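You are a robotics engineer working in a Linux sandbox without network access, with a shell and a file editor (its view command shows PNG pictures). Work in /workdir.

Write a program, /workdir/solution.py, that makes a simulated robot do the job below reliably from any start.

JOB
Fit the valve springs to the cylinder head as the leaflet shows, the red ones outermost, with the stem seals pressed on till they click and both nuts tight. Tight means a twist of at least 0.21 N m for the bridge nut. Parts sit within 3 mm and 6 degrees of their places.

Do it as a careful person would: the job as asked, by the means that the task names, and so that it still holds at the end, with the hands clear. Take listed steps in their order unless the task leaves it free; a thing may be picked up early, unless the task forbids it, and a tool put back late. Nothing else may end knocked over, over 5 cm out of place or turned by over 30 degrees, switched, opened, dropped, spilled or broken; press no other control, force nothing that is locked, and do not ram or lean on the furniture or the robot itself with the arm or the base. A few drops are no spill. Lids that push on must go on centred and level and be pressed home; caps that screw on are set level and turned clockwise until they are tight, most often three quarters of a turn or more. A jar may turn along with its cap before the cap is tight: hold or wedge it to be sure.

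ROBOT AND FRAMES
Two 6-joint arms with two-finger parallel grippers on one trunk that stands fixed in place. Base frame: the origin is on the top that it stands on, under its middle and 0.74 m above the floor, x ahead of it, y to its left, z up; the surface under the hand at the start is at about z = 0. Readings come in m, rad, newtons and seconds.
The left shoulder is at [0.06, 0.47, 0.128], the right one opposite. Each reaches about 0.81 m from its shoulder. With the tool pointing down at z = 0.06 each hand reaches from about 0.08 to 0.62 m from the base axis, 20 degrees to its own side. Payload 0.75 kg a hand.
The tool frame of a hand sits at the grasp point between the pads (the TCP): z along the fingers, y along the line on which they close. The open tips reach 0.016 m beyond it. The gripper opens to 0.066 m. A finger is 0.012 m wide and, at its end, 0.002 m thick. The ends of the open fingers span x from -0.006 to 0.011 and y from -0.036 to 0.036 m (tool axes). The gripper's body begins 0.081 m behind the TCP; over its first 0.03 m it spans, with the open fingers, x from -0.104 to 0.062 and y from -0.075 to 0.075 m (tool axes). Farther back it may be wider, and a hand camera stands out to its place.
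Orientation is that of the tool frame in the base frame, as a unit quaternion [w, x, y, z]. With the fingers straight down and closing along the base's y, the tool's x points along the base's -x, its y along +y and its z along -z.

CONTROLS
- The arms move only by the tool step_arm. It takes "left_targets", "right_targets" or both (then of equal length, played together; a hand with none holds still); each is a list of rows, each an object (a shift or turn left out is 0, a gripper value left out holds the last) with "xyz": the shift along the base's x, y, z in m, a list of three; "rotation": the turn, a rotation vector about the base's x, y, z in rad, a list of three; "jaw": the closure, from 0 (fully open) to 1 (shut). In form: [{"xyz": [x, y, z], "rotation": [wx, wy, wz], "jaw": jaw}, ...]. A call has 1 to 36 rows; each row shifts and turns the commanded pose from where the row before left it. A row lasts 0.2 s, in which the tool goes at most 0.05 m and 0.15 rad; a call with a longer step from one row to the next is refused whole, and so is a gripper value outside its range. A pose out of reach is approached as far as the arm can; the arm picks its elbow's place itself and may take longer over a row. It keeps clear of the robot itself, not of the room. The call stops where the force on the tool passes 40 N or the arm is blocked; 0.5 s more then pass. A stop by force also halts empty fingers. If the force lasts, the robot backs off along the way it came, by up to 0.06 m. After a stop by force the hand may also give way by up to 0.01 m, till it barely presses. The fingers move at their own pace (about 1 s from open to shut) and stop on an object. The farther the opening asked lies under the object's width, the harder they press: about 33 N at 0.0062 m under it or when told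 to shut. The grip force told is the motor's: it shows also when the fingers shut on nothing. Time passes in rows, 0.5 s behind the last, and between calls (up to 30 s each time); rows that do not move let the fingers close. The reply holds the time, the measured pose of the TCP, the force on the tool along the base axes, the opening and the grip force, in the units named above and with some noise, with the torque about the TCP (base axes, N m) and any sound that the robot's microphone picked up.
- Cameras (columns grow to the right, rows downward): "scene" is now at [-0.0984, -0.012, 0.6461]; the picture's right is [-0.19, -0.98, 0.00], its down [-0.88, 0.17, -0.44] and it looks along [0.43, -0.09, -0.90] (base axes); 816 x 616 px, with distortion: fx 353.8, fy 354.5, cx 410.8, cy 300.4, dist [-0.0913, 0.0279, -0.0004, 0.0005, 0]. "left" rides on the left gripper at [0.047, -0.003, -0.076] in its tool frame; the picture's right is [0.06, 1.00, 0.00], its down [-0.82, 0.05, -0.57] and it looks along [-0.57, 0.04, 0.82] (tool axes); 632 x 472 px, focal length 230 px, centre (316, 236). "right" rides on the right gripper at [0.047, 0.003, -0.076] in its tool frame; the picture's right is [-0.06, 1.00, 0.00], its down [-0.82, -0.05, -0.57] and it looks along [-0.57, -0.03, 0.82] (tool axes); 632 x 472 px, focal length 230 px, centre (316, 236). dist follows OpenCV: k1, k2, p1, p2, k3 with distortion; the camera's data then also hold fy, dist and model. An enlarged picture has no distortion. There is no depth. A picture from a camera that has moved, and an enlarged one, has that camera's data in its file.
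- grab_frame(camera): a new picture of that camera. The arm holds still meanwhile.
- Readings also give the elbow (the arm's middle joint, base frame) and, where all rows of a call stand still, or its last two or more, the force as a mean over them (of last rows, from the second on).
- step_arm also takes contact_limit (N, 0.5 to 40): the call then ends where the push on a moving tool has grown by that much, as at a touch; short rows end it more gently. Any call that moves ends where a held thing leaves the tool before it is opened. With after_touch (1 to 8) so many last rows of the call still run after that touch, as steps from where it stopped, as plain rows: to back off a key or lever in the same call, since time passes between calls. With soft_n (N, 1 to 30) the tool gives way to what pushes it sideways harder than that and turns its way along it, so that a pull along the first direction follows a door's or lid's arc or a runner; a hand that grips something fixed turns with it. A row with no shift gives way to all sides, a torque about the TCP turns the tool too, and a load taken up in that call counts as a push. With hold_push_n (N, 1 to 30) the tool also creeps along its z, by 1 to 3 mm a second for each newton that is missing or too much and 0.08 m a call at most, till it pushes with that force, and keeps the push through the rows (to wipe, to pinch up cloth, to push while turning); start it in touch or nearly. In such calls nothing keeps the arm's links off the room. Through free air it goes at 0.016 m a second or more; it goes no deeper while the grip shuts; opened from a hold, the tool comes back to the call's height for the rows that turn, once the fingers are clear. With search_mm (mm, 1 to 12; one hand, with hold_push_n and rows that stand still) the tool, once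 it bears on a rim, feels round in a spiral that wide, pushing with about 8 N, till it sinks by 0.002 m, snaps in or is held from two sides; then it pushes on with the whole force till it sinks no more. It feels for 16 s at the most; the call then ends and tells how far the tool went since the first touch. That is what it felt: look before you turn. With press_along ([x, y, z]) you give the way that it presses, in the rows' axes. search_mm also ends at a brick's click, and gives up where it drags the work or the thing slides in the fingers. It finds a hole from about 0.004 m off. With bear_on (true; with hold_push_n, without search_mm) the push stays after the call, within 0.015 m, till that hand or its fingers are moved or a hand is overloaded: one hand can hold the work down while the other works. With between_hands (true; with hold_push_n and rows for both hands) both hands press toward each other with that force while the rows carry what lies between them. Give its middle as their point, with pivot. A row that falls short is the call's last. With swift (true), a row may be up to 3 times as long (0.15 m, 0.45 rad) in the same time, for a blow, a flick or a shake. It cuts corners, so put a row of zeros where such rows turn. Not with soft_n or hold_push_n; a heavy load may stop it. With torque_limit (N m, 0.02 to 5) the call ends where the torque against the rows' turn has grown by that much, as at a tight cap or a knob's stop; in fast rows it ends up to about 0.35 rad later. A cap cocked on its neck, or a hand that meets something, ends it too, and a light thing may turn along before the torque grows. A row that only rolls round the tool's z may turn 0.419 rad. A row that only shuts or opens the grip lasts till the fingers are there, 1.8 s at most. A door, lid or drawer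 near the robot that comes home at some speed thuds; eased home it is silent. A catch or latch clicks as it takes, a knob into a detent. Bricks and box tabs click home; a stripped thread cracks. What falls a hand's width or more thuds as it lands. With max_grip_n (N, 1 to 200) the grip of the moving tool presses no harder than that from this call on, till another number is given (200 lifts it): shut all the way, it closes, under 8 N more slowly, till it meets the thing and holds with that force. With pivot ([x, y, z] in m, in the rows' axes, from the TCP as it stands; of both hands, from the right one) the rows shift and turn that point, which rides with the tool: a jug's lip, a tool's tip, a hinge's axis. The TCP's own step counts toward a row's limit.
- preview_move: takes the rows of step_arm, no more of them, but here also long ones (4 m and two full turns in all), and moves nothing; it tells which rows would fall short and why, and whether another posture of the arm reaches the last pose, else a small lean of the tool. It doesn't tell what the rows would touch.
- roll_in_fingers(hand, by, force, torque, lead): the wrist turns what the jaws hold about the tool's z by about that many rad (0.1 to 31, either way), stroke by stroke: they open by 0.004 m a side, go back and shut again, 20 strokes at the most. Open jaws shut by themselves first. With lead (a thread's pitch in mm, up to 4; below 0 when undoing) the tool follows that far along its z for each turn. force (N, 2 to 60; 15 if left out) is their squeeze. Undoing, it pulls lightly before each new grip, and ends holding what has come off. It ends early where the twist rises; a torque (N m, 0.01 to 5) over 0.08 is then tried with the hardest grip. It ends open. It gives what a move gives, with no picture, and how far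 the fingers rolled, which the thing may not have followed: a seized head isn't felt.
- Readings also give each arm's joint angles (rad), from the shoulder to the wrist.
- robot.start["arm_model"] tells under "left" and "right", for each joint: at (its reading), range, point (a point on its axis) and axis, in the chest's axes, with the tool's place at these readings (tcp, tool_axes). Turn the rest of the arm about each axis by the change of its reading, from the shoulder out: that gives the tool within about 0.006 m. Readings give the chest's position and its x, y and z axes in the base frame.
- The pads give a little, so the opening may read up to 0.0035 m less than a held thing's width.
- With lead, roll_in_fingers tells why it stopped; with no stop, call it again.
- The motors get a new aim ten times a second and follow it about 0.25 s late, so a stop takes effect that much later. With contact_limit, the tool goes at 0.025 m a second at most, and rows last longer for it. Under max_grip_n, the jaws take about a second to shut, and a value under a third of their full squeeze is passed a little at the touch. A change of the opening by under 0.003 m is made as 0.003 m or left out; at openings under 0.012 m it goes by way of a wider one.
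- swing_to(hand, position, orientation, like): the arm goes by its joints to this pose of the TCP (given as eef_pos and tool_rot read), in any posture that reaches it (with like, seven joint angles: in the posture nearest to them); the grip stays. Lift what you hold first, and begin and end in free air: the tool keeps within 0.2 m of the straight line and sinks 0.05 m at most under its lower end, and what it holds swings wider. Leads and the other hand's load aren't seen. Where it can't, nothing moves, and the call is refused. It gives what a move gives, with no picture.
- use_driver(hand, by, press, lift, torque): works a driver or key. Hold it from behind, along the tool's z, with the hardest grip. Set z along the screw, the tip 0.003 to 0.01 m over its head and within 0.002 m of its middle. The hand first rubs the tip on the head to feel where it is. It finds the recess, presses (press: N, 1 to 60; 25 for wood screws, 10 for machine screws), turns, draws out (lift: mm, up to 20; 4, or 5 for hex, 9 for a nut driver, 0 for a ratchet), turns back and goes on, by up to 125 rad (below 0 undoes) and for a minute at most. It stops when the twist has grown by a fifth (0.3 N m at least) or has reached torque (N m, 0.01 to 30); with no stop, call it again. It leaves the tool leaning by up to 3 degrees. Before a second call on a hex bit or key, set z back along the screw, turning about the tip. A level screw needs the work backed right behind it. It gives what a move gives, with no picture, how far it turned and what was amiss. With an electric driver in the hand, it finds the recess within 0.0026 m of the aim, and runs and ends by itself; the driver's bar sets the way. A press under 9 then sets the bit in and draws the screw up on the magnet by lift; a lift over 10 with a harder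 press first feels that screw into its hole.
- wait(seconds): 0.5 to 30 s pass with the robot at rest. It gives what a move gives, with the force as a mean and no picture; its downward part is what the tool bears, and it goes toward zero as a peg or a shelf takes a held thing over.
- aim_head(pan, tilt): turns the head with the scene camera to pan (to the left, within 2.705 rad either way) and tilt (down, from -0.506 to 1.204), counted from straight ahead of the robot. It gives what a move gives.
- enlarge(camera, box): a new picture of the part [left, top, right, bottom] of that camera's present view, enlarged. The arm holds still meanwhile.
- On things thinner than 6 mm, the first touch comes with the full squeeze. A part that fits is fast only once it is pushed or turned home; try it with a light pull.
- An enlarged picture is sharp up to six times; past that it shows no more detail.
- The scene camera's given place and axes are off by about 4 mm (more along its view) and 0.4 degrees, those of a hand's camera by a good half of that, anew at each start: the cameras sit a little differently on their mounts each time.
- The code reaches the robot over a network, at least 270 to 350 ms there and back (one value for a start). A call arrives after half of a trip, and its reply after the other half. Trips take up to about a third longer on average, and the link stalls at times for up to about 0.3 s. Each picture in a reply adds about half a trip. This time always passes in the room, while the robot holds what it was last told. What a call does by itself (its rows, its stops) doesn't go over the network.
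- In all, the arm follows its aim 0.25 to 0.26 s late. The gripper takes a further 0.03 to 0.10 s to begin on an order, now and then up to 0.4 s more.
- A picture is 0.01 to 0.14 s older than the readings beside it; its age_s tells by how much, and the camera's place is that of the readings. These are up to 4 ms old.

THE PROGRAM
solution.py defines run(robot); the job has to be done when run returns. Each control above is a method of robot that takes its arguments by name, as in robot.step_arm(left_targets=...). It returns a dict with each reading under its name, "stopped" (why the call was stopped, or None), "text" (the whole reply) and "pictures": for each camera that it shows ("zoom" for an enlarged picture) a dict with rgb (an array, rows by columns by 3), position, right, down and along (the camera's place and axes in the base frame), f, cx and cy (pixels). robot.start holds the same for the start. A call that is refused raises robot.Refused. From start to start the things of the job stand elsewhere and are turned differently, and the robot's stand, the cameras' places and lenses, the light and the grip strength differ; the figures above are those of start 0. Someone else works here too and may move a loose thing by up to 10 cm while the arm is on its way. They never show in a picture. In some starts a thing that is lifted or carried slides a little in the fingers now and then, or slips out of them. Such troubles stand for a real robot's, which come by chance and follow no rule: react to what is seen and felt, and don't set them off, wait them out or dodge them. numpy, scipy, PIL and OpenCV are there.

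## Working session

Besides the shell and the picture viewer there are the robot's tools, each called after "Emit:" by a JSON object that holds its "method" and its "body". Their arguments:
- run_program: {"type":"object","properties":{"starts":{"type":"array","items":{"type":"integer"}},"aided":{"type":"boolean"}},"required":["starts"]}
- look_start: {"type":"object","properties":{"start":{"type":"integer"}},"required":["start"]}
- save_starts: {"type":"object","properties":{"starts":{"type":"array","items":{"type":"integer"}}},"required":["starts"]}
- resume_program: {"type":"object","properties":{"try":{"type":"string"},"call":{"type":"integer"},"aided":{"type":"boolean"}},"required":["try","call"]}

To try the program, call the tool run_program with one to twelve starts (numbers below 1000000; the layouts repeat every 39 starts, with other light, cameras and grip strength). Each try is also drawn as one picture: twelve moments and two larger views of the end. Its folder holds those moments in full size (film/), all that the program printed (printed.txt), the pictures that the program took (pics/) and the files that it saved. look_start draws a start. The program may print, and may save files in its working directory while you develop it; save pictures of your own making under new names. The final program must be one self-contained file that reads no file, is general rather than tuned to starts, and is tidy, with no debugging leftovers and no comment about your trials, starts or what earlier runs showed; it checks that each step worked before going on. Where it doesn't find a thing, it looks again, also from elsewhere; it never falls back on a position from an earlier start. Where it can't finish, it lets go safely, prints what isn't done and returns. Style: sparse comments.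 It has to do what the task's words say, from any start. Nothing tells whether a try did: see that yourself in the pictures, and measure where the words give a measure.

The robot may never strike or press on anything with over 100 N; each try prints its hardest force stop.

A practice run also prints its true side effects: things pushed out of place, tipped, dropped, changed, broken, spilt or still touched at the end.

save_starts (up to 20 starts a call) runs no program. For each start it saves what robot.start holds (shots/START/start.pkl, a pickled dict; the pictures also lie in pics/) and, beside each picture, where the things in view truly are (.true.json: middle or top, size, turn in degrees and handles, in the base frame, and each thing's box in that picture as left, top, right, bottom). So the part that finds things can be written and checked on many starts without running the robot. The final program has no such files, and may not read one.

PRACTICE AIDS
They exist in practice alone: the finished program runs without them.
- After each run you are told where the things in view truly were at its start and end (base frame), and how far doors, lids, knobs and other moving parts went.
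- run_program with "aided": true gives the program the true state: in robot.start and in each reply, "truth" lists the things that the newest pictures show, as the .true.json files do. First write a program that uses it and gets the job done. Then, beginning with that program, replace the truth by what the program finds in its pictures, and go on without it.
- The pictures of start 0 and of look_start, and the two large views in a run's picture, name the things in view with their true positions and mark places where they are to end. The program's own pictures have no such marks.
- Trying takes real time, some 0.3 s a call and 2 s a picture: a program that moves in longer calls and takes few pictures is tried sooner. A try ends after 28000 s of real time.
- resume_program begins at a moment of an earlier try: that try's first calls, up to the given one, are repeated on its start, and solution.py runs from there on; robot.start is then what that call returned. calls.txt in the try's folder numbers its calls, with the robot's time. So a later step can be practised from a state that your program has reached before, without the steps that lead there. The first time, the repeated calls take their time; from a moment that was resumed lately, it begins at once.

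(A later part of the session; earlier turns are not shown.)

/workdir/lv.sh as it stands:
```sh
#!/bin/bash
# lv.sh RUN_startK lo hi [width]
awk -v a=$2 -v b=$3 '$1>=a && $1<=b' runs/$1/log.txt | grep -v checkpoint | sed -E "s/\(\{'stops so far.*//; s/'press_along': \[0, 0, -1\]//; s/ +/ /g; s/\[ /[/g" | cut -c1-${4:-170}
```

View /workdir/tmp/m.png

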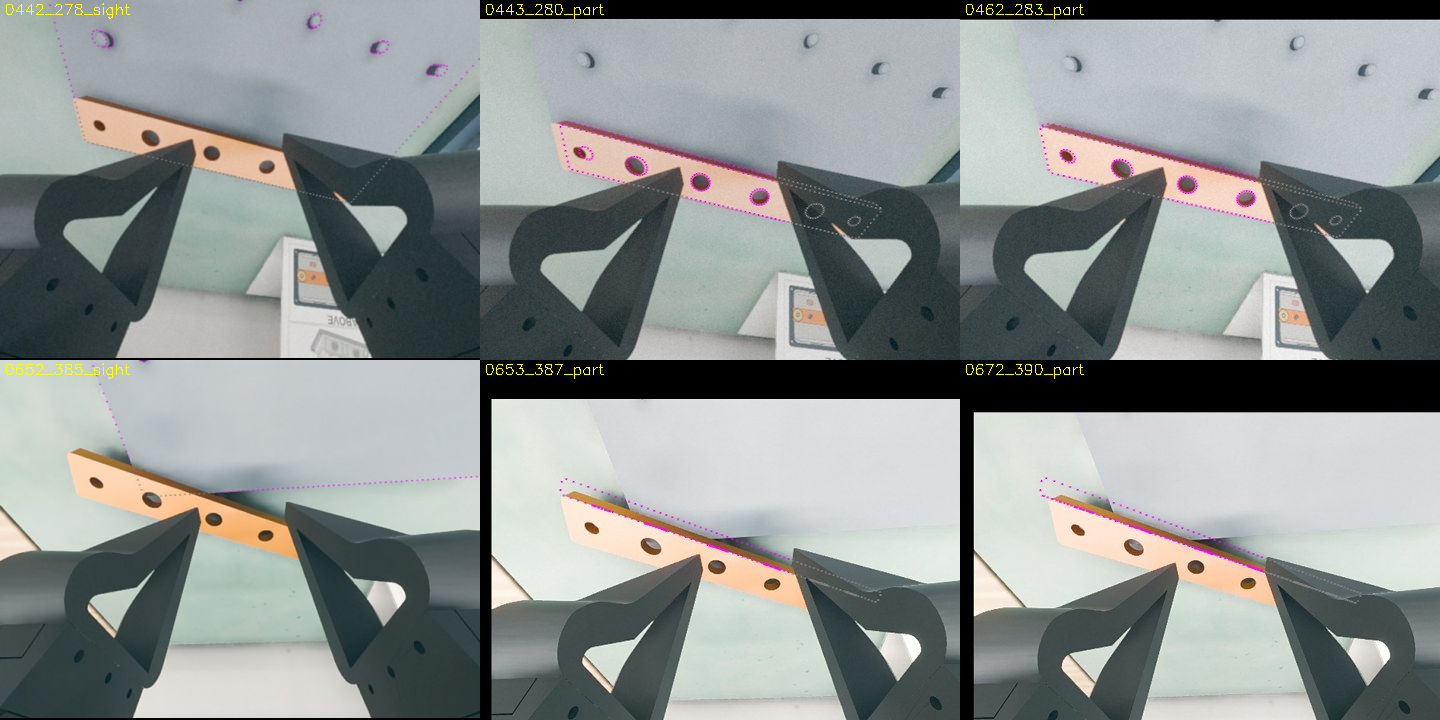

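```bash
cd /workdir && f() { ./lv.sh $1 $2 $3 165 | grep -vE "sight " | sed -E 's/stopped in row ([0-9]+) \((left|right) hand\): /STOP\1 /; s/the force on the tool //'; }; f 022_start1 318 356; echo; f 022_start10 296 338
```

```text
 318 653 > step l 8 [-1. 0.1 56.4] pos [324.1 -116.5 145.5] F [2.5 -3.6 -0.7] w 36.3 
 320 653 recheck red spring 0.32 [322.3 -124.8 91.0] t0 moved [-0.12 -0.58 -1.03]
 320 653 TRUTH red valve spring [0.325, -0.125, 0.092] tilt 0
 320 653 over seat [-0.12 -0.58 -1.03] tilt 0.4
 320 653 ##### advance red spring 75 attempt 0
 321 655 > step l 1 [0. 0. 0.] 0.24242424242424243 pos [325.2 -118.2 150.1] F [4.6 -9.7 1.2] w 50.3 
 322 660 > step l 18 [74. 319.1 -88. ] pos [396.4 199.9 80.5] F [2.2 -2.2 -0.5] w 50.3 
 323 660 recheck blue spring 0.36 [356.8 182.4 33.8] t0 moved [0.21 0.82 0.18]
 324 660 recheck red spring 0.32 [427.2 189.4 11.2] t90 moved [0.2 -0.3 0.34]
 324 660 grip red spring tilt 90 lean 38 [3.5 0. 7.3] cost 0.6 [0.9 5.8 4.6]
 325 663 > step l 1 [0. 0. 0.] 0.4242424242424242 pos [396.4 199.9 80.2] F [2.7 -3.1 0.4] w 38.5 
 326 667 > step l 12 [7. -1.9 -47. ] pos [406.3 199.1 41.2] F [0.5 -0.1 1.4] w 38.5 
 327 667 recheck red spring 0.04 [424.7 189.2 13.9] t93 moved [-2.51 -0.28 2.66]
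 327 667 TROUBLE a red spring is no longer where it was
 328 669 > step l 1 [0. 0. 0.] 0.3560606060606062 pos [405.2 199.1 38.9] F [1. -1.4 0.1] w 42.2 
 329 670 > step l 5 [3.1 -3.2 39.5] pos [404.3 199.5 66.1] F [-0.4 -0.4 -3.9] w 42.2 
 330 672 > step r 1 [0. 0. 0.] 0.5409090909090909 pos [245.1 -466.8 293.3] F [2.7 -0.5 2.1] w 30.3 
 330 672 ##### advance red spring 75 attempt 1
 331 673 > step l 1 [0. 0. 0.] 0.24242424242424243 pos [404.7 198.8 67.2] F [-0.3 -2.5 -2.8] w 50.3 
 332 676 > step l 12 [-7.6 3.7 -0.6] pos [398.2 200.3 75.7] F [-3.2 0.5 0.4] w 50.3 
 333 676 recheck blue spring 0.34 [356.8 182.3 33.9] t0 moved [-0.03 -0.18 0.16]
 334 676 recheck red spring 0.32 [427.2 189.1 11.2] t90 moved [0.02 -0.31 -0.03]
 334 676 grip red spring tilt 90 lean 38 [1. 0. 7.3] cost 1.0 [1. 4.4 5.2]
 335 680 > step l 1 [0. 0. 0.] 0.4242424242424242 pos [398.9 200.9 74.7] F [-2.9 1.6 -0.3] w 38.5 
 336 682 > step l 20 [49.4 -10.2 -32.1] pos [441.6 193.2 152.2] F [-3. 1.6 -0.2] w 38.5 
 337 684 > step l 14 [8.6 -6. -106.4] pos [441.7 192.9 156.5] F [-8.5 4.8 -1.9] w 38.5 
 338 684 recheck red spring 0.26 [424.6 191.5 9.8] t90 moved [-2.66 2.38 -1.37]
 339 689 > step l 16 [6.8 -2.2 -112.1] pos [445.7 182.5 66.2] F [-14.3 5.9 17.3] w 38.5 
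 340 691 > step l 5 [3.4 4.4 -10. ] pos [447. 180.5 65.7] F [-18.9 5.9 21.9] w 38.5 
 341 693 > step l 5 [-1.6 7.4 -16.4] pos [447.2 179.7 64. ] F [-14.4 1. 34.4] w 38.5 
 342 697 > step l 7 [-14.6 5. -21.9] {'contact_limit': 18} pos [432.1 178. 42.5] F [-0.3 0.6 0.8] w 38.5 STOP7 passed i
 343 699 > step l 5 [-2.1 15.6 -29.1] {'contact_limit': 18} pos [427.3 179.4 34.8] F [-3.8 2.1 -1.1] w 38.5 STOP5 chang
 343 699 TROUBLE the left arm was stopped: STOP5 changed by as much as was asked; the commanded pose now lies on the ro
 344 700 > step l 1 [0. 0. 0.] 0.3560606060606062 pos [427.1 179.5 35.5] F [-5. 2. -0.3] w 42.2 
 345 702 > step l 5 [0.3 -0.3 38.6] pos [427. 179.8 64.4] F [0.4 -0.4 -3.2] w 42.2 
 346 703 > step r 1 [0. 0. 0.] 0.48030303030303034 pos [244.6 -466.8 293.1] F [-0.1 0.2 -0.6] w 34.0 
 346 703 ##### advance red spring 75 attempt 2
 347 705 > step l 1 [0. 0. 0.] 0.24242424242424243 pos [427.2 179.6 65.8] F [2.9 -1.2 -2. ] w 50.3 
 348 710 > step l 19 [-24.1 40. -2. ] pos [407.9 219.6 69.7] F [4.6 -3.5 -0.9] w 50.3 
 349 710 recheck blue spring 0.29 [358.6 182.6 34.9] t0 moved [1.8 0.33 0.98]
 350 710 recheck red spring 0.26 [428.6 169.6 12.6] t90 moved [4.05 -21.87 2.81]
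 350 710 grip red spring tilt 90 lean 40 [-4.31 0. 6.89] cost 2.1 [1. 5. 5.8]
 351 713 > step l 1 [0. 0. 0.] 0.4242424242424242 pos [407.4 219.7 70.1] F [4.3 -3.4 -1. ] w 38.5 
 352 719 > step l 25 [40.9 -40.4 -26.5] pos [449.7 174.4 73.7] F [-10.9 4.1 21.3] w 38.5 
 353 719 recheck red spring 0.28 [425.6 171.8 10.8] t90 moved [-3.07 2.14 -1.84]
 354 722 > step l 5 [-4.8 4.3 -25.1] pos [449.6 175.3 73.7] F [0.7 0. 4.3] w 38.5 STOP5 passed its limit at 46 N (the r
 354 722 TROUBLE the left arm was stopped: STOP5 passed its limit at 46 N (the readings are from after the stop); the c
 355 723 > step l 1 [0. 0. 0.] 0.3560606060606062 pos [449.5 175.4 73.4] F [0.5 0.2 1.2] w 42.2 
 356 725 > step l 5 [-0.2 0.1 38. ] pos [449.9 176.4 98.1] F [1.1 0.4 -2.3] w 42.2 

 297 534 recheck red spring 0.22 [222.9 -26.2 91.7] t1 moved [-0.03 0.07 0.01]
 297 534 held [2.51 0.1 20.55] [0.01 -0. -1. ] width 24.5
 297 534 over seat [-0.37 0.3 -0.3 ] tilt 0.7
 298 539 > step l 1 [0. 0. 0.] 0.4469696969696969 pos [226.4 -27.2 111.5] F [0.6 -2.6 0.6] w 36.5 
 299 541 > step l 8 [0.7 -1.6 43.9] pos [226.6 -27.5 160. ] F [-1.5 7.2 -2.4] w 36.5 
 301 541 recheck red spring 0.39 [223.0 -26.6 90.9] t0 moved [-0.33 -0.1 -1.15]
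 301 541 TRUTH red valve spring [0.225, -0.025, 0.092] tilt 0
 301 541 over seat [-0.33 -0.1 -1.15] tilt 0.0
 301 541 ##### advance red spring 75 attempt 0
 302 544 > step l 1 [0. 0. 0.] 0.24242424242424243 pos [226.6 -27.8 161.2] F [0.9 -3.1 0.9] w 50.6 
 303 548 > step l 16 [-8.2 260.9 -89.2] pos [218.5 232.3 83.1] F [0.8 -0.1 2.1] w 50.6 
 305 548 recheck red spring 0.23 [232.8 202.6 18.3] t113 moved [1.15 -0.8 -1.5 ]
 305 548 grip red spring tilt 113 lean 14 [-6.81 0. 6.89] cost 1.2 [1.3 3.8 4.6]
 306 554 > step l 1 [0. 0. 0.] 0.4242424242424242 pos [218.1 232.4 81.6] F [-0.8 0. 1.5] w 38.6 
 307 558 > step l 14 [18. -30.1 -24.1] pos [238.6 204.3 63.1] F [-2.9 8.7 16.1] w 38.6 
 308 558 recheck red spring 0.26 [232.7 202.8 18.2] t113 moved [-0.03 0.18 -0.08]
 309 560 > step l 2 [-3.2 -2.1 -5.4] pos [238.9 203.8 62.9] F [-3.3 13.2 26.7] w 38.6 
 310 562 > step l 2 [-0.8 -2.1 -2.1] pos [238.9 203.8 62.8] F [-5.6 18.1 27.8] w 38.6 
 311 563 > step l 2 [-1.4 -1. -2.8] pos [238.7 203.8 62.9] F [-1.4 0.2 2.4] w 38.6 STOP2 passed its limit at 41 N (the 
 311 563 TROUBLE the left arm was stopped: STOP2 passed its limit at 41 N (the readings are from after the stop); the c
 312 564 > step l 1 [0. 0. 0.] 0.3545454545454546 pos [238.7 203.8 62.9] F [-0.5 -0.3 -0.2] w 42.6 
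 313 566 > step l 5 [0.6 -1.6 34.4] pos [238.4 205.7 91.6] F [-0.3 -0.6 -2.8] w 42.6 
 314 567 > step r 1 [0. 0. 0.] 0.4833333333333334 pos [254.2 -463.9 297.2] F [-0.8 -0.7 -0.5] w 33.9 
 314 567 ##### advance red spring 75 attempt 1
 315 568 > step l 1 [0. 0. 0.] 0.24242424242424243 pos [238.2 204. 92.7] F [-0.3 0.4 -1.8] w 50.6 
 316 571 > step l 8 [-18.7 29.5 -19.7] pos [221.4 229.3 78. ] F [1.9 -3.4 0.4] w 50.6 
 318 571 recheck red spring 0.22 [232.6 202.8 18.6] t113 moved [-0.12 0.02 0.39]
 318 571 grip red spring tilt 113 lean 14 [-6.81 0. 6.89] cost 2.6 [1.3 4.4 5.2]
 319 577 > step l 1 [0. 0. 0.] 0.4242424242424242 pos [220.9 230.2 77.6] F [1.1 -0.7 0.5] w 38.6 
 320 581 > step l 14 [14.3 -26.7 -23. ] pos [237.9 204.5 63.6] F [-1.9 4.9 14.3] w 38.6 
 321 581 recheck red spring 0.27 [232.4 203.0 18.1] t113 moved [-0.25 0.16 -0.49]
 322 583 > step l 2 [-2.8 -2.2 -6. ] pos [238. 203.8 63.3] F [-4. 13. 23.6] w 38.6 
 323 584 > step l 2 [0.2 -3.4 -1.5] pos [238. 203.8 63.2] F [-7.6 21. 26.3] w 38.6 
 324 586 > step l 2 [-1.2 -0.9 -3.2] pos [237.9 203.8 63.3] F [-1.3 0.3 2.4] w 38.6 STOP2 passed its limit at 41 N (the
 324 586 TROUBLE the left arm was stopped: STOP2 passed its limit at 41 N (the readings are from after the stop); the c
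 325 587 > step l 1 [0. 0. 0.] 0.3545454545454546 pos [237.9 203.7 63.3] F [-0.6 -0.7 1.1] w 42.6 
 326 589 > step l 5 [0.6 -1.7 34.4] pos [238.5 203.9 91.2] F [0.2 0.7 -3.1] w 42.6 
 327 590 > step r 1 [0. 0. 0.] 0.4257575757575758 pos [254.5 -463.9 297.1] F [-1.6 -0.1 -0.5] w 38.1 
 327 590 ##### advance red spring 75 attempt 2
 328 591 > step l 1 [0. 0. 0.] 0.24242424242424243 pos [237.7 203.1 92.2] F [0.1 -0.6 -1.8] w 50.6 
 329 594 > step l 8 [-18.9 31.5 -19.4] pos [219.8 231.6 78. ] F [2. -3.8 -0.8] w 50.6 
 331 594 recheck red spring 0.23 [232.4 202.8 18.6] t113 moved [0. -0.16 0.43]
 331 594 grip red spring tilt 113 lean 14 [-6.81 0. 6.89] cost 3.7 [1.3 5. 5.8]
 332 599 > step l 1 [0. 0. 0.] 0.4242424242424242 pos [219.3 232.4 77.5] F [1.6 -4.1 0.1] w 38.6 
 333 603 > step l 14 [15.8 -29. -22.9] pos [237.2 204.3 63.7] F [-1.6 5.4 14.5] w 38.6 
 334 603 recheck red spring 0.25 [232.1 203.2 16.9] t113 moved [-0.23 0.38 -1.64]
 335 606 > step l 2 [-2.1 -1.8 -7.3] pos [237.7 203.7 63.1] F [-4.2 12.8 27.2] w 38.6 
 336 607 > step l 2 [-0.3 -0.3 -3.7] pos [237.7 203.6 63.1] F [-0.1 0.5 3.4] w 38.6 STOP2 passed its limit at 43 N (the
 336 607 TROUBLE the left arm was stopped: STOP2 passed its limit at 43 N (the readings are from after the stop); the c
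 337 608 > step l 1 [0. 0. 0.] 0.3545454545454546 pos [237.7 203.5 63.1] F [-1. 0.6 1.3] w 42.6 
 338 610 > step l 5 [0.6 -1.7 34.4] pos [237.7 204.6 91.3] F [-1. -0.2 -2.8] w 42.6 
```

```bash
cd /workdir && wc -l src/*.py && cat src/h_job.py
```

```text
   96 src/a_geom.py
  443 src/b_vision.py
  196 src/c_things.py
  197 src/d_chart.py
  250 src/e_arm.py
  182 src/f_plan.py
  226 src/g_bench.py
  300 src/h_job.py
   96 src/z_dev.py
 1986 total


# ---------------------------------------------------------------- the job

STEPS = [(SEAL, STEMS[::-1]), (RED, STEMS[::-3]), (BLUE, STEMS[2:0:-1]), (RETAINER, STEMS), (BRIDGE, (0,)), (NUT, STUDS)]
STROKE, PITCH = 2.55, 1.25 * MM
SEATED, TIGHT, FIRM = 0.1, 0.22, 0.28


class Job(Bench):

    def __init__(self, robot):
        super().__init__(robot)
        self.setbacks = Trouble, robot.Refused, ValueError, cv2.error
        self.clicked, self.tight = set(), set()

    def prepare(self, attempt):
        view = self.overview((0.0, 0.25, -0.25)[attempt % 3])
        if HEAD not in self.chart.known:
            raise Trouble("the cylinder head is not to be seen")
        for arm in self.arms[::-1]:
            self.calibrate(arm)
        view.pose = self.scene_pose()
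        self.search(view, (BRIDGE, RED, BLUE, SEAL, NUT, RETAINER))
        return True

    def take(self, arm, part, seat, reluctance):
        """Picks a part up."""
        kind, solids = part.kind, self.solids(part)
        drops = np.arange(-6, 6.1, 0.25)[:, None] * MM * UP
        lying = Part(kind, shifted(part.pose, rested(part, solids, drops, 3 * MM)))
        cost, tool, width = choose_grip(arm, lying, seat, solids, reluctance)
        if not np.isfinite(cost):
            self.loose = sorted(self.loose, key=lambda other: other is part)
            raise Trouble(f"there is no room to grip a {kind.name}")
        offset = shifted(tool, -lying.middle)
        ahead = shifted(offset, -offset[:3, 2] * (kind.top + 0.008))
        lifts = np.arange(0, 0.08, 0.004)[:, None] * UP
        room = clearance(solids, shifted(ahead, lying.middle + lifts), fingers(width + 0.012))
        lift = lifts[(room > 0.007).argmax()]
        arm.jaws(width + 0.012)
        self.travel(arm, shifted(ahead, part.middle + lift))
        shot = arm.past_fingers(arm.look(around(part.middle, kind.size + 0.012)))
        arm.shunned.append(tool)
        if not self.recheck(shot, part, [part.pose], 0.012, LIKELY):
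            raise Trouble(f"a {kind.name} is no longer where it was")
        arm.settle(shifted(ahead, part.middle + lift), UP * TIP, 1.5 * MM, 4 * MM, 3)
        if lift.any():
            arm.settle(shifted(ahead, part.middle), UP * TIP, 1.5 * MM, 3 * MM, 3, contact_limit=18)
        arm.settle(shifted(offset, part.middle), UP * TIP, 1 * MM, 0.8 * MM, 5, contact_limit=18)
        note("  miss", twist(shifted(offset, part.middle), arm.pose) * 1e3)  #dev
        arm.jaws(0)
        note("  closed %.1f" % (arm.width * 1e3), "force", arm.force)  #dev
        if arm.width < width - 5 * MM:
            arm.jaws(width + 0.012)
            raise Trouble(f"the fingers missed a {kind.name}")
        self.forget(part)
        arm.held = Part(kind, centred(kind, inv(arm.pose) @ part.pose))
        arm.rise(0.03, 0.008)
        arm.shunned.pop()
        self.check_load(arm)

    def aimed(self, arm, rot, y, height):
        """The tool's pose, turned about like rot, that holds its part true and that far over its seat."""
        held, seat = arm.held, self.seat(arm.held.kind, y)
        axis = rot @ held.pose[:3, 2]
        rot = shortest_turn(axis * np.sign(axis[2]), UP) @ rot
        if held.kind is BRIDGE:
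            axis = rot @ held.pose[:3, 1]
            rot = shortest_turn(axis * np.sign(axis @ seat[:3, 1]), seat[:3, 1]) @ rot
        return frame(rot, seat[:3, 3] + UP * height - rot @ held.middle)

    def hover(self, arm, rot, y):
        """Brings the held part just over its stem or stud."""
        kind = arm.held.kind
        entry = kind.entry - kind.seat
        self.travel(arm, self.aimed(arm, rot, y, entry + 0.018))
        for height, within in ((6 * MM, 1.5 * MM), (5 * MM, 0.6 * MM)):
            if not self.sight(arm, arm.look()):
                self.overview()
                raise Trouble("the cylinder head is not where it was")
            self.check_load(arm)
            arm.settle(self.aimed(arm, rot, y, entry + height), carry(arm.held.pose, kind.ends), within, 3 * MM, 6)

    def let_go(self, arm):
        part, arm.held = arm.load, None
        arm.jaws(arm.width + 0.012)
        arm.rise(0.035, 0.008)
        return part

    def put_down(self, arm, heir):
        """Sets the held part on the table, for another grip."""
        kind, tool = arm.held.kind, choose_rest(arm, heir, self.solids())
        if tool is None:
            raise Trouble(f"there is no place to put a {kind.name} down")
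        self.travel(arm, shifted(tool, UP * 0.022))
        self.check_load(arm)
        arm.slide(shifted(tool, UP * (0.005 - carry(tool, arm.held.hull)[:, 2].min())), 0.005)
        arm.push(1.5, 2)
        self.loose.insert(0, self.let_go(arm))

    def over_seat(self, part, y):
        """How far a part is from its seat: sideways, in height and in its tilt."""
        seat = self.seat(part.kind, y)
        axis = part.pose[:3, 2] * (np.sign(part.pose[2, 2]) if part.kind.either_way else 1)
        off = part.middle - seat[:3, 3]
        note("  over seat", off * 1e3, "tilt %.1f" % (angle(axis, UP) / DEG))  #dev
        return norm(off[:2]), off[2], angle(axis, UP)

    def insert(self, arm, rot, y):
        """Lets the held part down its stem or stud, feeling for the way where it catches."""
        kind = arm.held.kind
        arm.shunned.append(self.aimed(arm, rot, y, 0))
        self.hover(arm, rot, y)
        checkpoint(self, "hover_%s%d" % (kind.name[:3], y), rot=rot, y=y)  #dev
        height = kind.entry - kind.seat - 4 * MM
        arm.slide(self.aimed(arm, rot, y, height), 0.003)
        for attempt in range(3):
            heard = arm.push(8, 1, search_mm=3.5) if attempt else arm.push(2.5, 1 + height / 0.014)
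            if "snap" in heard and kind is SEAL:
                self.clicked.add(y)
            self.sight(arm, arm.look())
            self.check_load(arm)
            aside, height, tilt = self.over_seat(arm.load, y)
            if aside > 4.5 * MM or tilt > 12 * DEG:
                break
            if height < kind.slack:
                return self.let_go(arm)
        raise Trouble(f"a {kind.name} did not go on")

    def inspect(self, arm, kind, y, height=0.0):
        """The part that is on this stem or stud."""
        part = Part(kind, shifted(self.seat(kind, y), UP * height))
        shot = arm.past_fingers(arm.look(around(part.middle, kind.size + 0.012)))
        found = self.recheck(shot, part, [part.pose], 0.01, 1.5 * LIKELY) or self.examine(arm, part)
        truth(kind.name, self.seat(kind, y)[:3, 3])  #dev
        if not found:
            raise Trouble(f"a {kind.name} is not in its place")
        return part

    def confirm(self, arm, kind, y):
        """Makes sure that the part sits in its place."""
        self.sight(arm, arm.look())
        part = self.inspect(arm, kind, y, 8 * MM * (kind is NUT))
        aside, height, tilt = self.over_seat(part, y)
        if aside > 2.6 * MM or not -3 * MM < height < kind.slack or tilt > (10 if kind is SEAL else 5.5) * DEG:
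            self.loose.insert(0, part)
            raise Trouble(f"a {kind.name} does not sit right")
        self.fitted.append((kind, y))

    def advance(self, kind, y, attempt):
        """Gets a part of this kind into its place, or a grip nearer to that."""
        seat, reluctance = self.seat(kind, y), min(0.6 * attempt, 2.5)
        arm = next((arm for arm in self.arms if arm.held), None)
        if arm is None:
            arm, part = self.find(kind, seat)
            self.take(arm, part, seat, reluctance)
        costs, tools = fitting(arm, kind, arm.held.pose[None], np.array([arm.width]), seat, self.solids())
        note("  fitting cost %.1f" % costs[0], arm.side, "lean %.0f" % (angle(tools[0, :3, 2], -UP) / DEG))  #dev
        if costs[0] > REGRASP + reluctance:
            self.put_down(arm, self.nearest_arm(seat[:3, 3]))
            return False
        self.insert(arm, tools[0, :3, :3], y)
        self.confirm(arm, kind, y)
        return True

    def press_on(self, y, attempt):
        """Presses a seal home with the fingertips, either side of the stem."""
        arm = self.nearest_arm(self.seat(SEAL, y)[:3, 3])
        held = held_at(DOWN, UP * SEAL.top, 3.5, 0)
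        tool = best_turns(arm, self.seat(SEAL, y) @ SPINS, held[None], np.array([0.004]), self.solids())[1][0]
        arm.shunned.append(tool)
        arm.jaws(0.02)
        self.travel(arm, shifted(tool, UP * 0.04))
        self.sight(arm, arm.look())
        goal = frame(tool[:3, :3], self.seat(SEAL, y)[:3, 3] - tool[:3, :3] @ held[:3, 3])
        arm.slide(shifted(goal, UP * 0.016), 0.005)
        arm.jaws(0.0085)
        arm.settle(shifted(goal, UP * 0.013), UP * TIP, 0.7 * MM, 3 * MM, 6)
        if "snap" in arm.push(30 if attempt else 26, 3) + arm.push(1, 2.4):
            self.clicked.add(y)
        arm.rise(0.04)
        arm.jaws(0.026)
        self.sight(arm, arm.look())
        height = self.over_seat(self.inspect(arm, SEAL, y), y)[1]
        return y in self.clicked or attempt >= 3 and height < 0.7 * MM

    def over_nut(self, y, roll):
        seat = self.seat(NUT, y)[:3, 3]
        arm = self.nearest_arm(seat)
        arm.jaws(0.044)
        self.travel(arm, arm.upright(seat + UP * 0.05, roll))
        return arm

    def stroke(self, arm, nut, start, end, torque):
        """Turns a nut with one grip, between these angles of the wrist; tells whether the twist grew to the torque."""
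        tool, short = arm.upright(nut.middle + UP * (TIP - 2.5 * MM), start), abs(end - start) < 1
        arm.settle(shifted(tool, -tool[:3, 0] * (3 if short else 1) * MM), UP * TIP, 0.8 * MM, 1.5 * MM, 5)
        arm.jaws(0)
        if arm.width < 2 * NUT.radius - 4 * MM:
            raise Trouble("the fingers missed a nut")
        stopped = arm.roll(end, (end - start) * PITCH / 4, 0.04 if short else 0.142, torque_limit=torque)
        note("  stroke", torque, stopped, "q6 %.2f" % arm.joints[5], _D["last"][arm.side + "_torque"], _D["last"].get("heard"), "nut in tool", carry(inv(arm.pose), nut.middle) * 1e3)  #dev
        arm.jaws(0.044)
        if stopped and "torque" not in stopped:
            raise Trouble(f"the {arm.side} arm was stopped: {stopped}")
        return bool(stopped)

    def run_down(self, y, attempt):
        """Turns a nut down till it bears on the bridge."""
        arm, height = self.over_nut(y, -STROKE), 4 * MM
        for _ in range(14):
            nut = self.inspect(arm, NUT, y, height)
            height = self.over_seat(nut, y)[1]
            if self.stroke(arm, nut, -STROKE, STROKE, SEATED if height < 4 * MM else TIGHT):
                if height < 4 * MM:
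                    arm.rise(0.035, 0.008)
                    return True
                self.stroke(arm, nut, arm.joints[5], -STROKE, FIRM)
            arm.roll(-STROKE, -MM, 0.142)
        raise Trouble("a nut does not go down its stud")

    def tighten(self, y, attempt):
        """Tightens a nut in strokes too short for the fingers to roll off it."""
        arm = self.over_nut(y, 0)
        self.sight(arm, arm.look())
        for torque in [FIRM] * 6 + [TIGHT] * 3:
            nut = self.inspect(arm, NUT, y)
            if self.over_seat(nut, y)[1] < 2 * MM and self.stroke(arm, nut, 0, 0.35, torque):
                self.tight.add(y)
                break
            arm.roll(0, -MM, 0.1)
        arm.rise(0.035, 0.008)
        return y in self.tight

    def persist(self, step, *arguments):
        """Tries a step until it has worked."""
        why = "it did not work"
        for attempt in range(10):
            note("#####", step.__name__, *[getattr(a, "name", a) for a in arguments], "attempt", attempt)  #dev
            checkpoint(self, "%s_%s_%d" % (step.__name__[:3], "".join(str(getattr(a, "name", a))[:4].strip() for a in arguments), attempt))  #dev
            try:
                if step(*arguments, attempt):
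                    for arm in self.arms:
                        arm.shunned = []
                    return
            except self.setbacks as setback:
                why = str(setback)
                note("TROUBLE", setback if isinstance(setback, Trouble) else traceback.format_exc())  #dev
                for arm in self.arms:
                    self.back_off(arm)
        raise Stuck(why)

    def back_off(self, arm):
        with suppress(*self.setbacks):
            if not arm.held and arm.width > 0.012:
                arm.jaws(arm.width + 0.004)
            if arm.pose[2, 3] < 0.2:
                arm.rise(0.03)

    def work(self):
        self.persist(self.prepare)
        for kind, places in STEPS:
            for y in places:
                self.persist(self.advance, kind, y)
                if kind is SEAL and y not in self.clicked:
                    self.persist(self.press_on, y)
            self.loose = [part for part in self.loose if part.kind is not kind]
        for step, y in [(self.run_down, y) for y in STUDS] + [(self.tighten, y) for y in STUDS[::-1]]:
            self.persist(step, y)

    def retire(self):
        """Sets down what is still held and takes the hands out of the way."""
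        for arm in self.arms:
            with suppress(*self.setbacks):
                if arm.held:
                    self.put_down(arm, arm)
            with suppress(*self.setbacks):
                if arm.held:
                    arm.push(2, 7)
                    self.let_go(arm)
            with suppress(*self.setbacks):
                self.park(arm)

    def undone(self):
        missing = [(kind, sum((kind, y) not in self.fitted for y in places)) for kind, places in STEPS]
        counts = [(f"{kind.name} not fitted", count) for kind, count in missing]
        counts += [("seal not heard to click", len(STEMS) - len(self.clicked)),
                   ("nut not tight", len(STUDS) - len(self.tight))]
        return [f"{count} x {what}" for what, count in counts if count]


def run(robot):
    job = Job(robot)
    try:
        job.work()
    except Stuck as stuck:
        print(f"Stopped: {stuck}.")
    job.retire()
    print("Not done: " + ", ".join(job.undone()) + "." if job.undone() else "All parts are fitted and both nuts are tight.")
```

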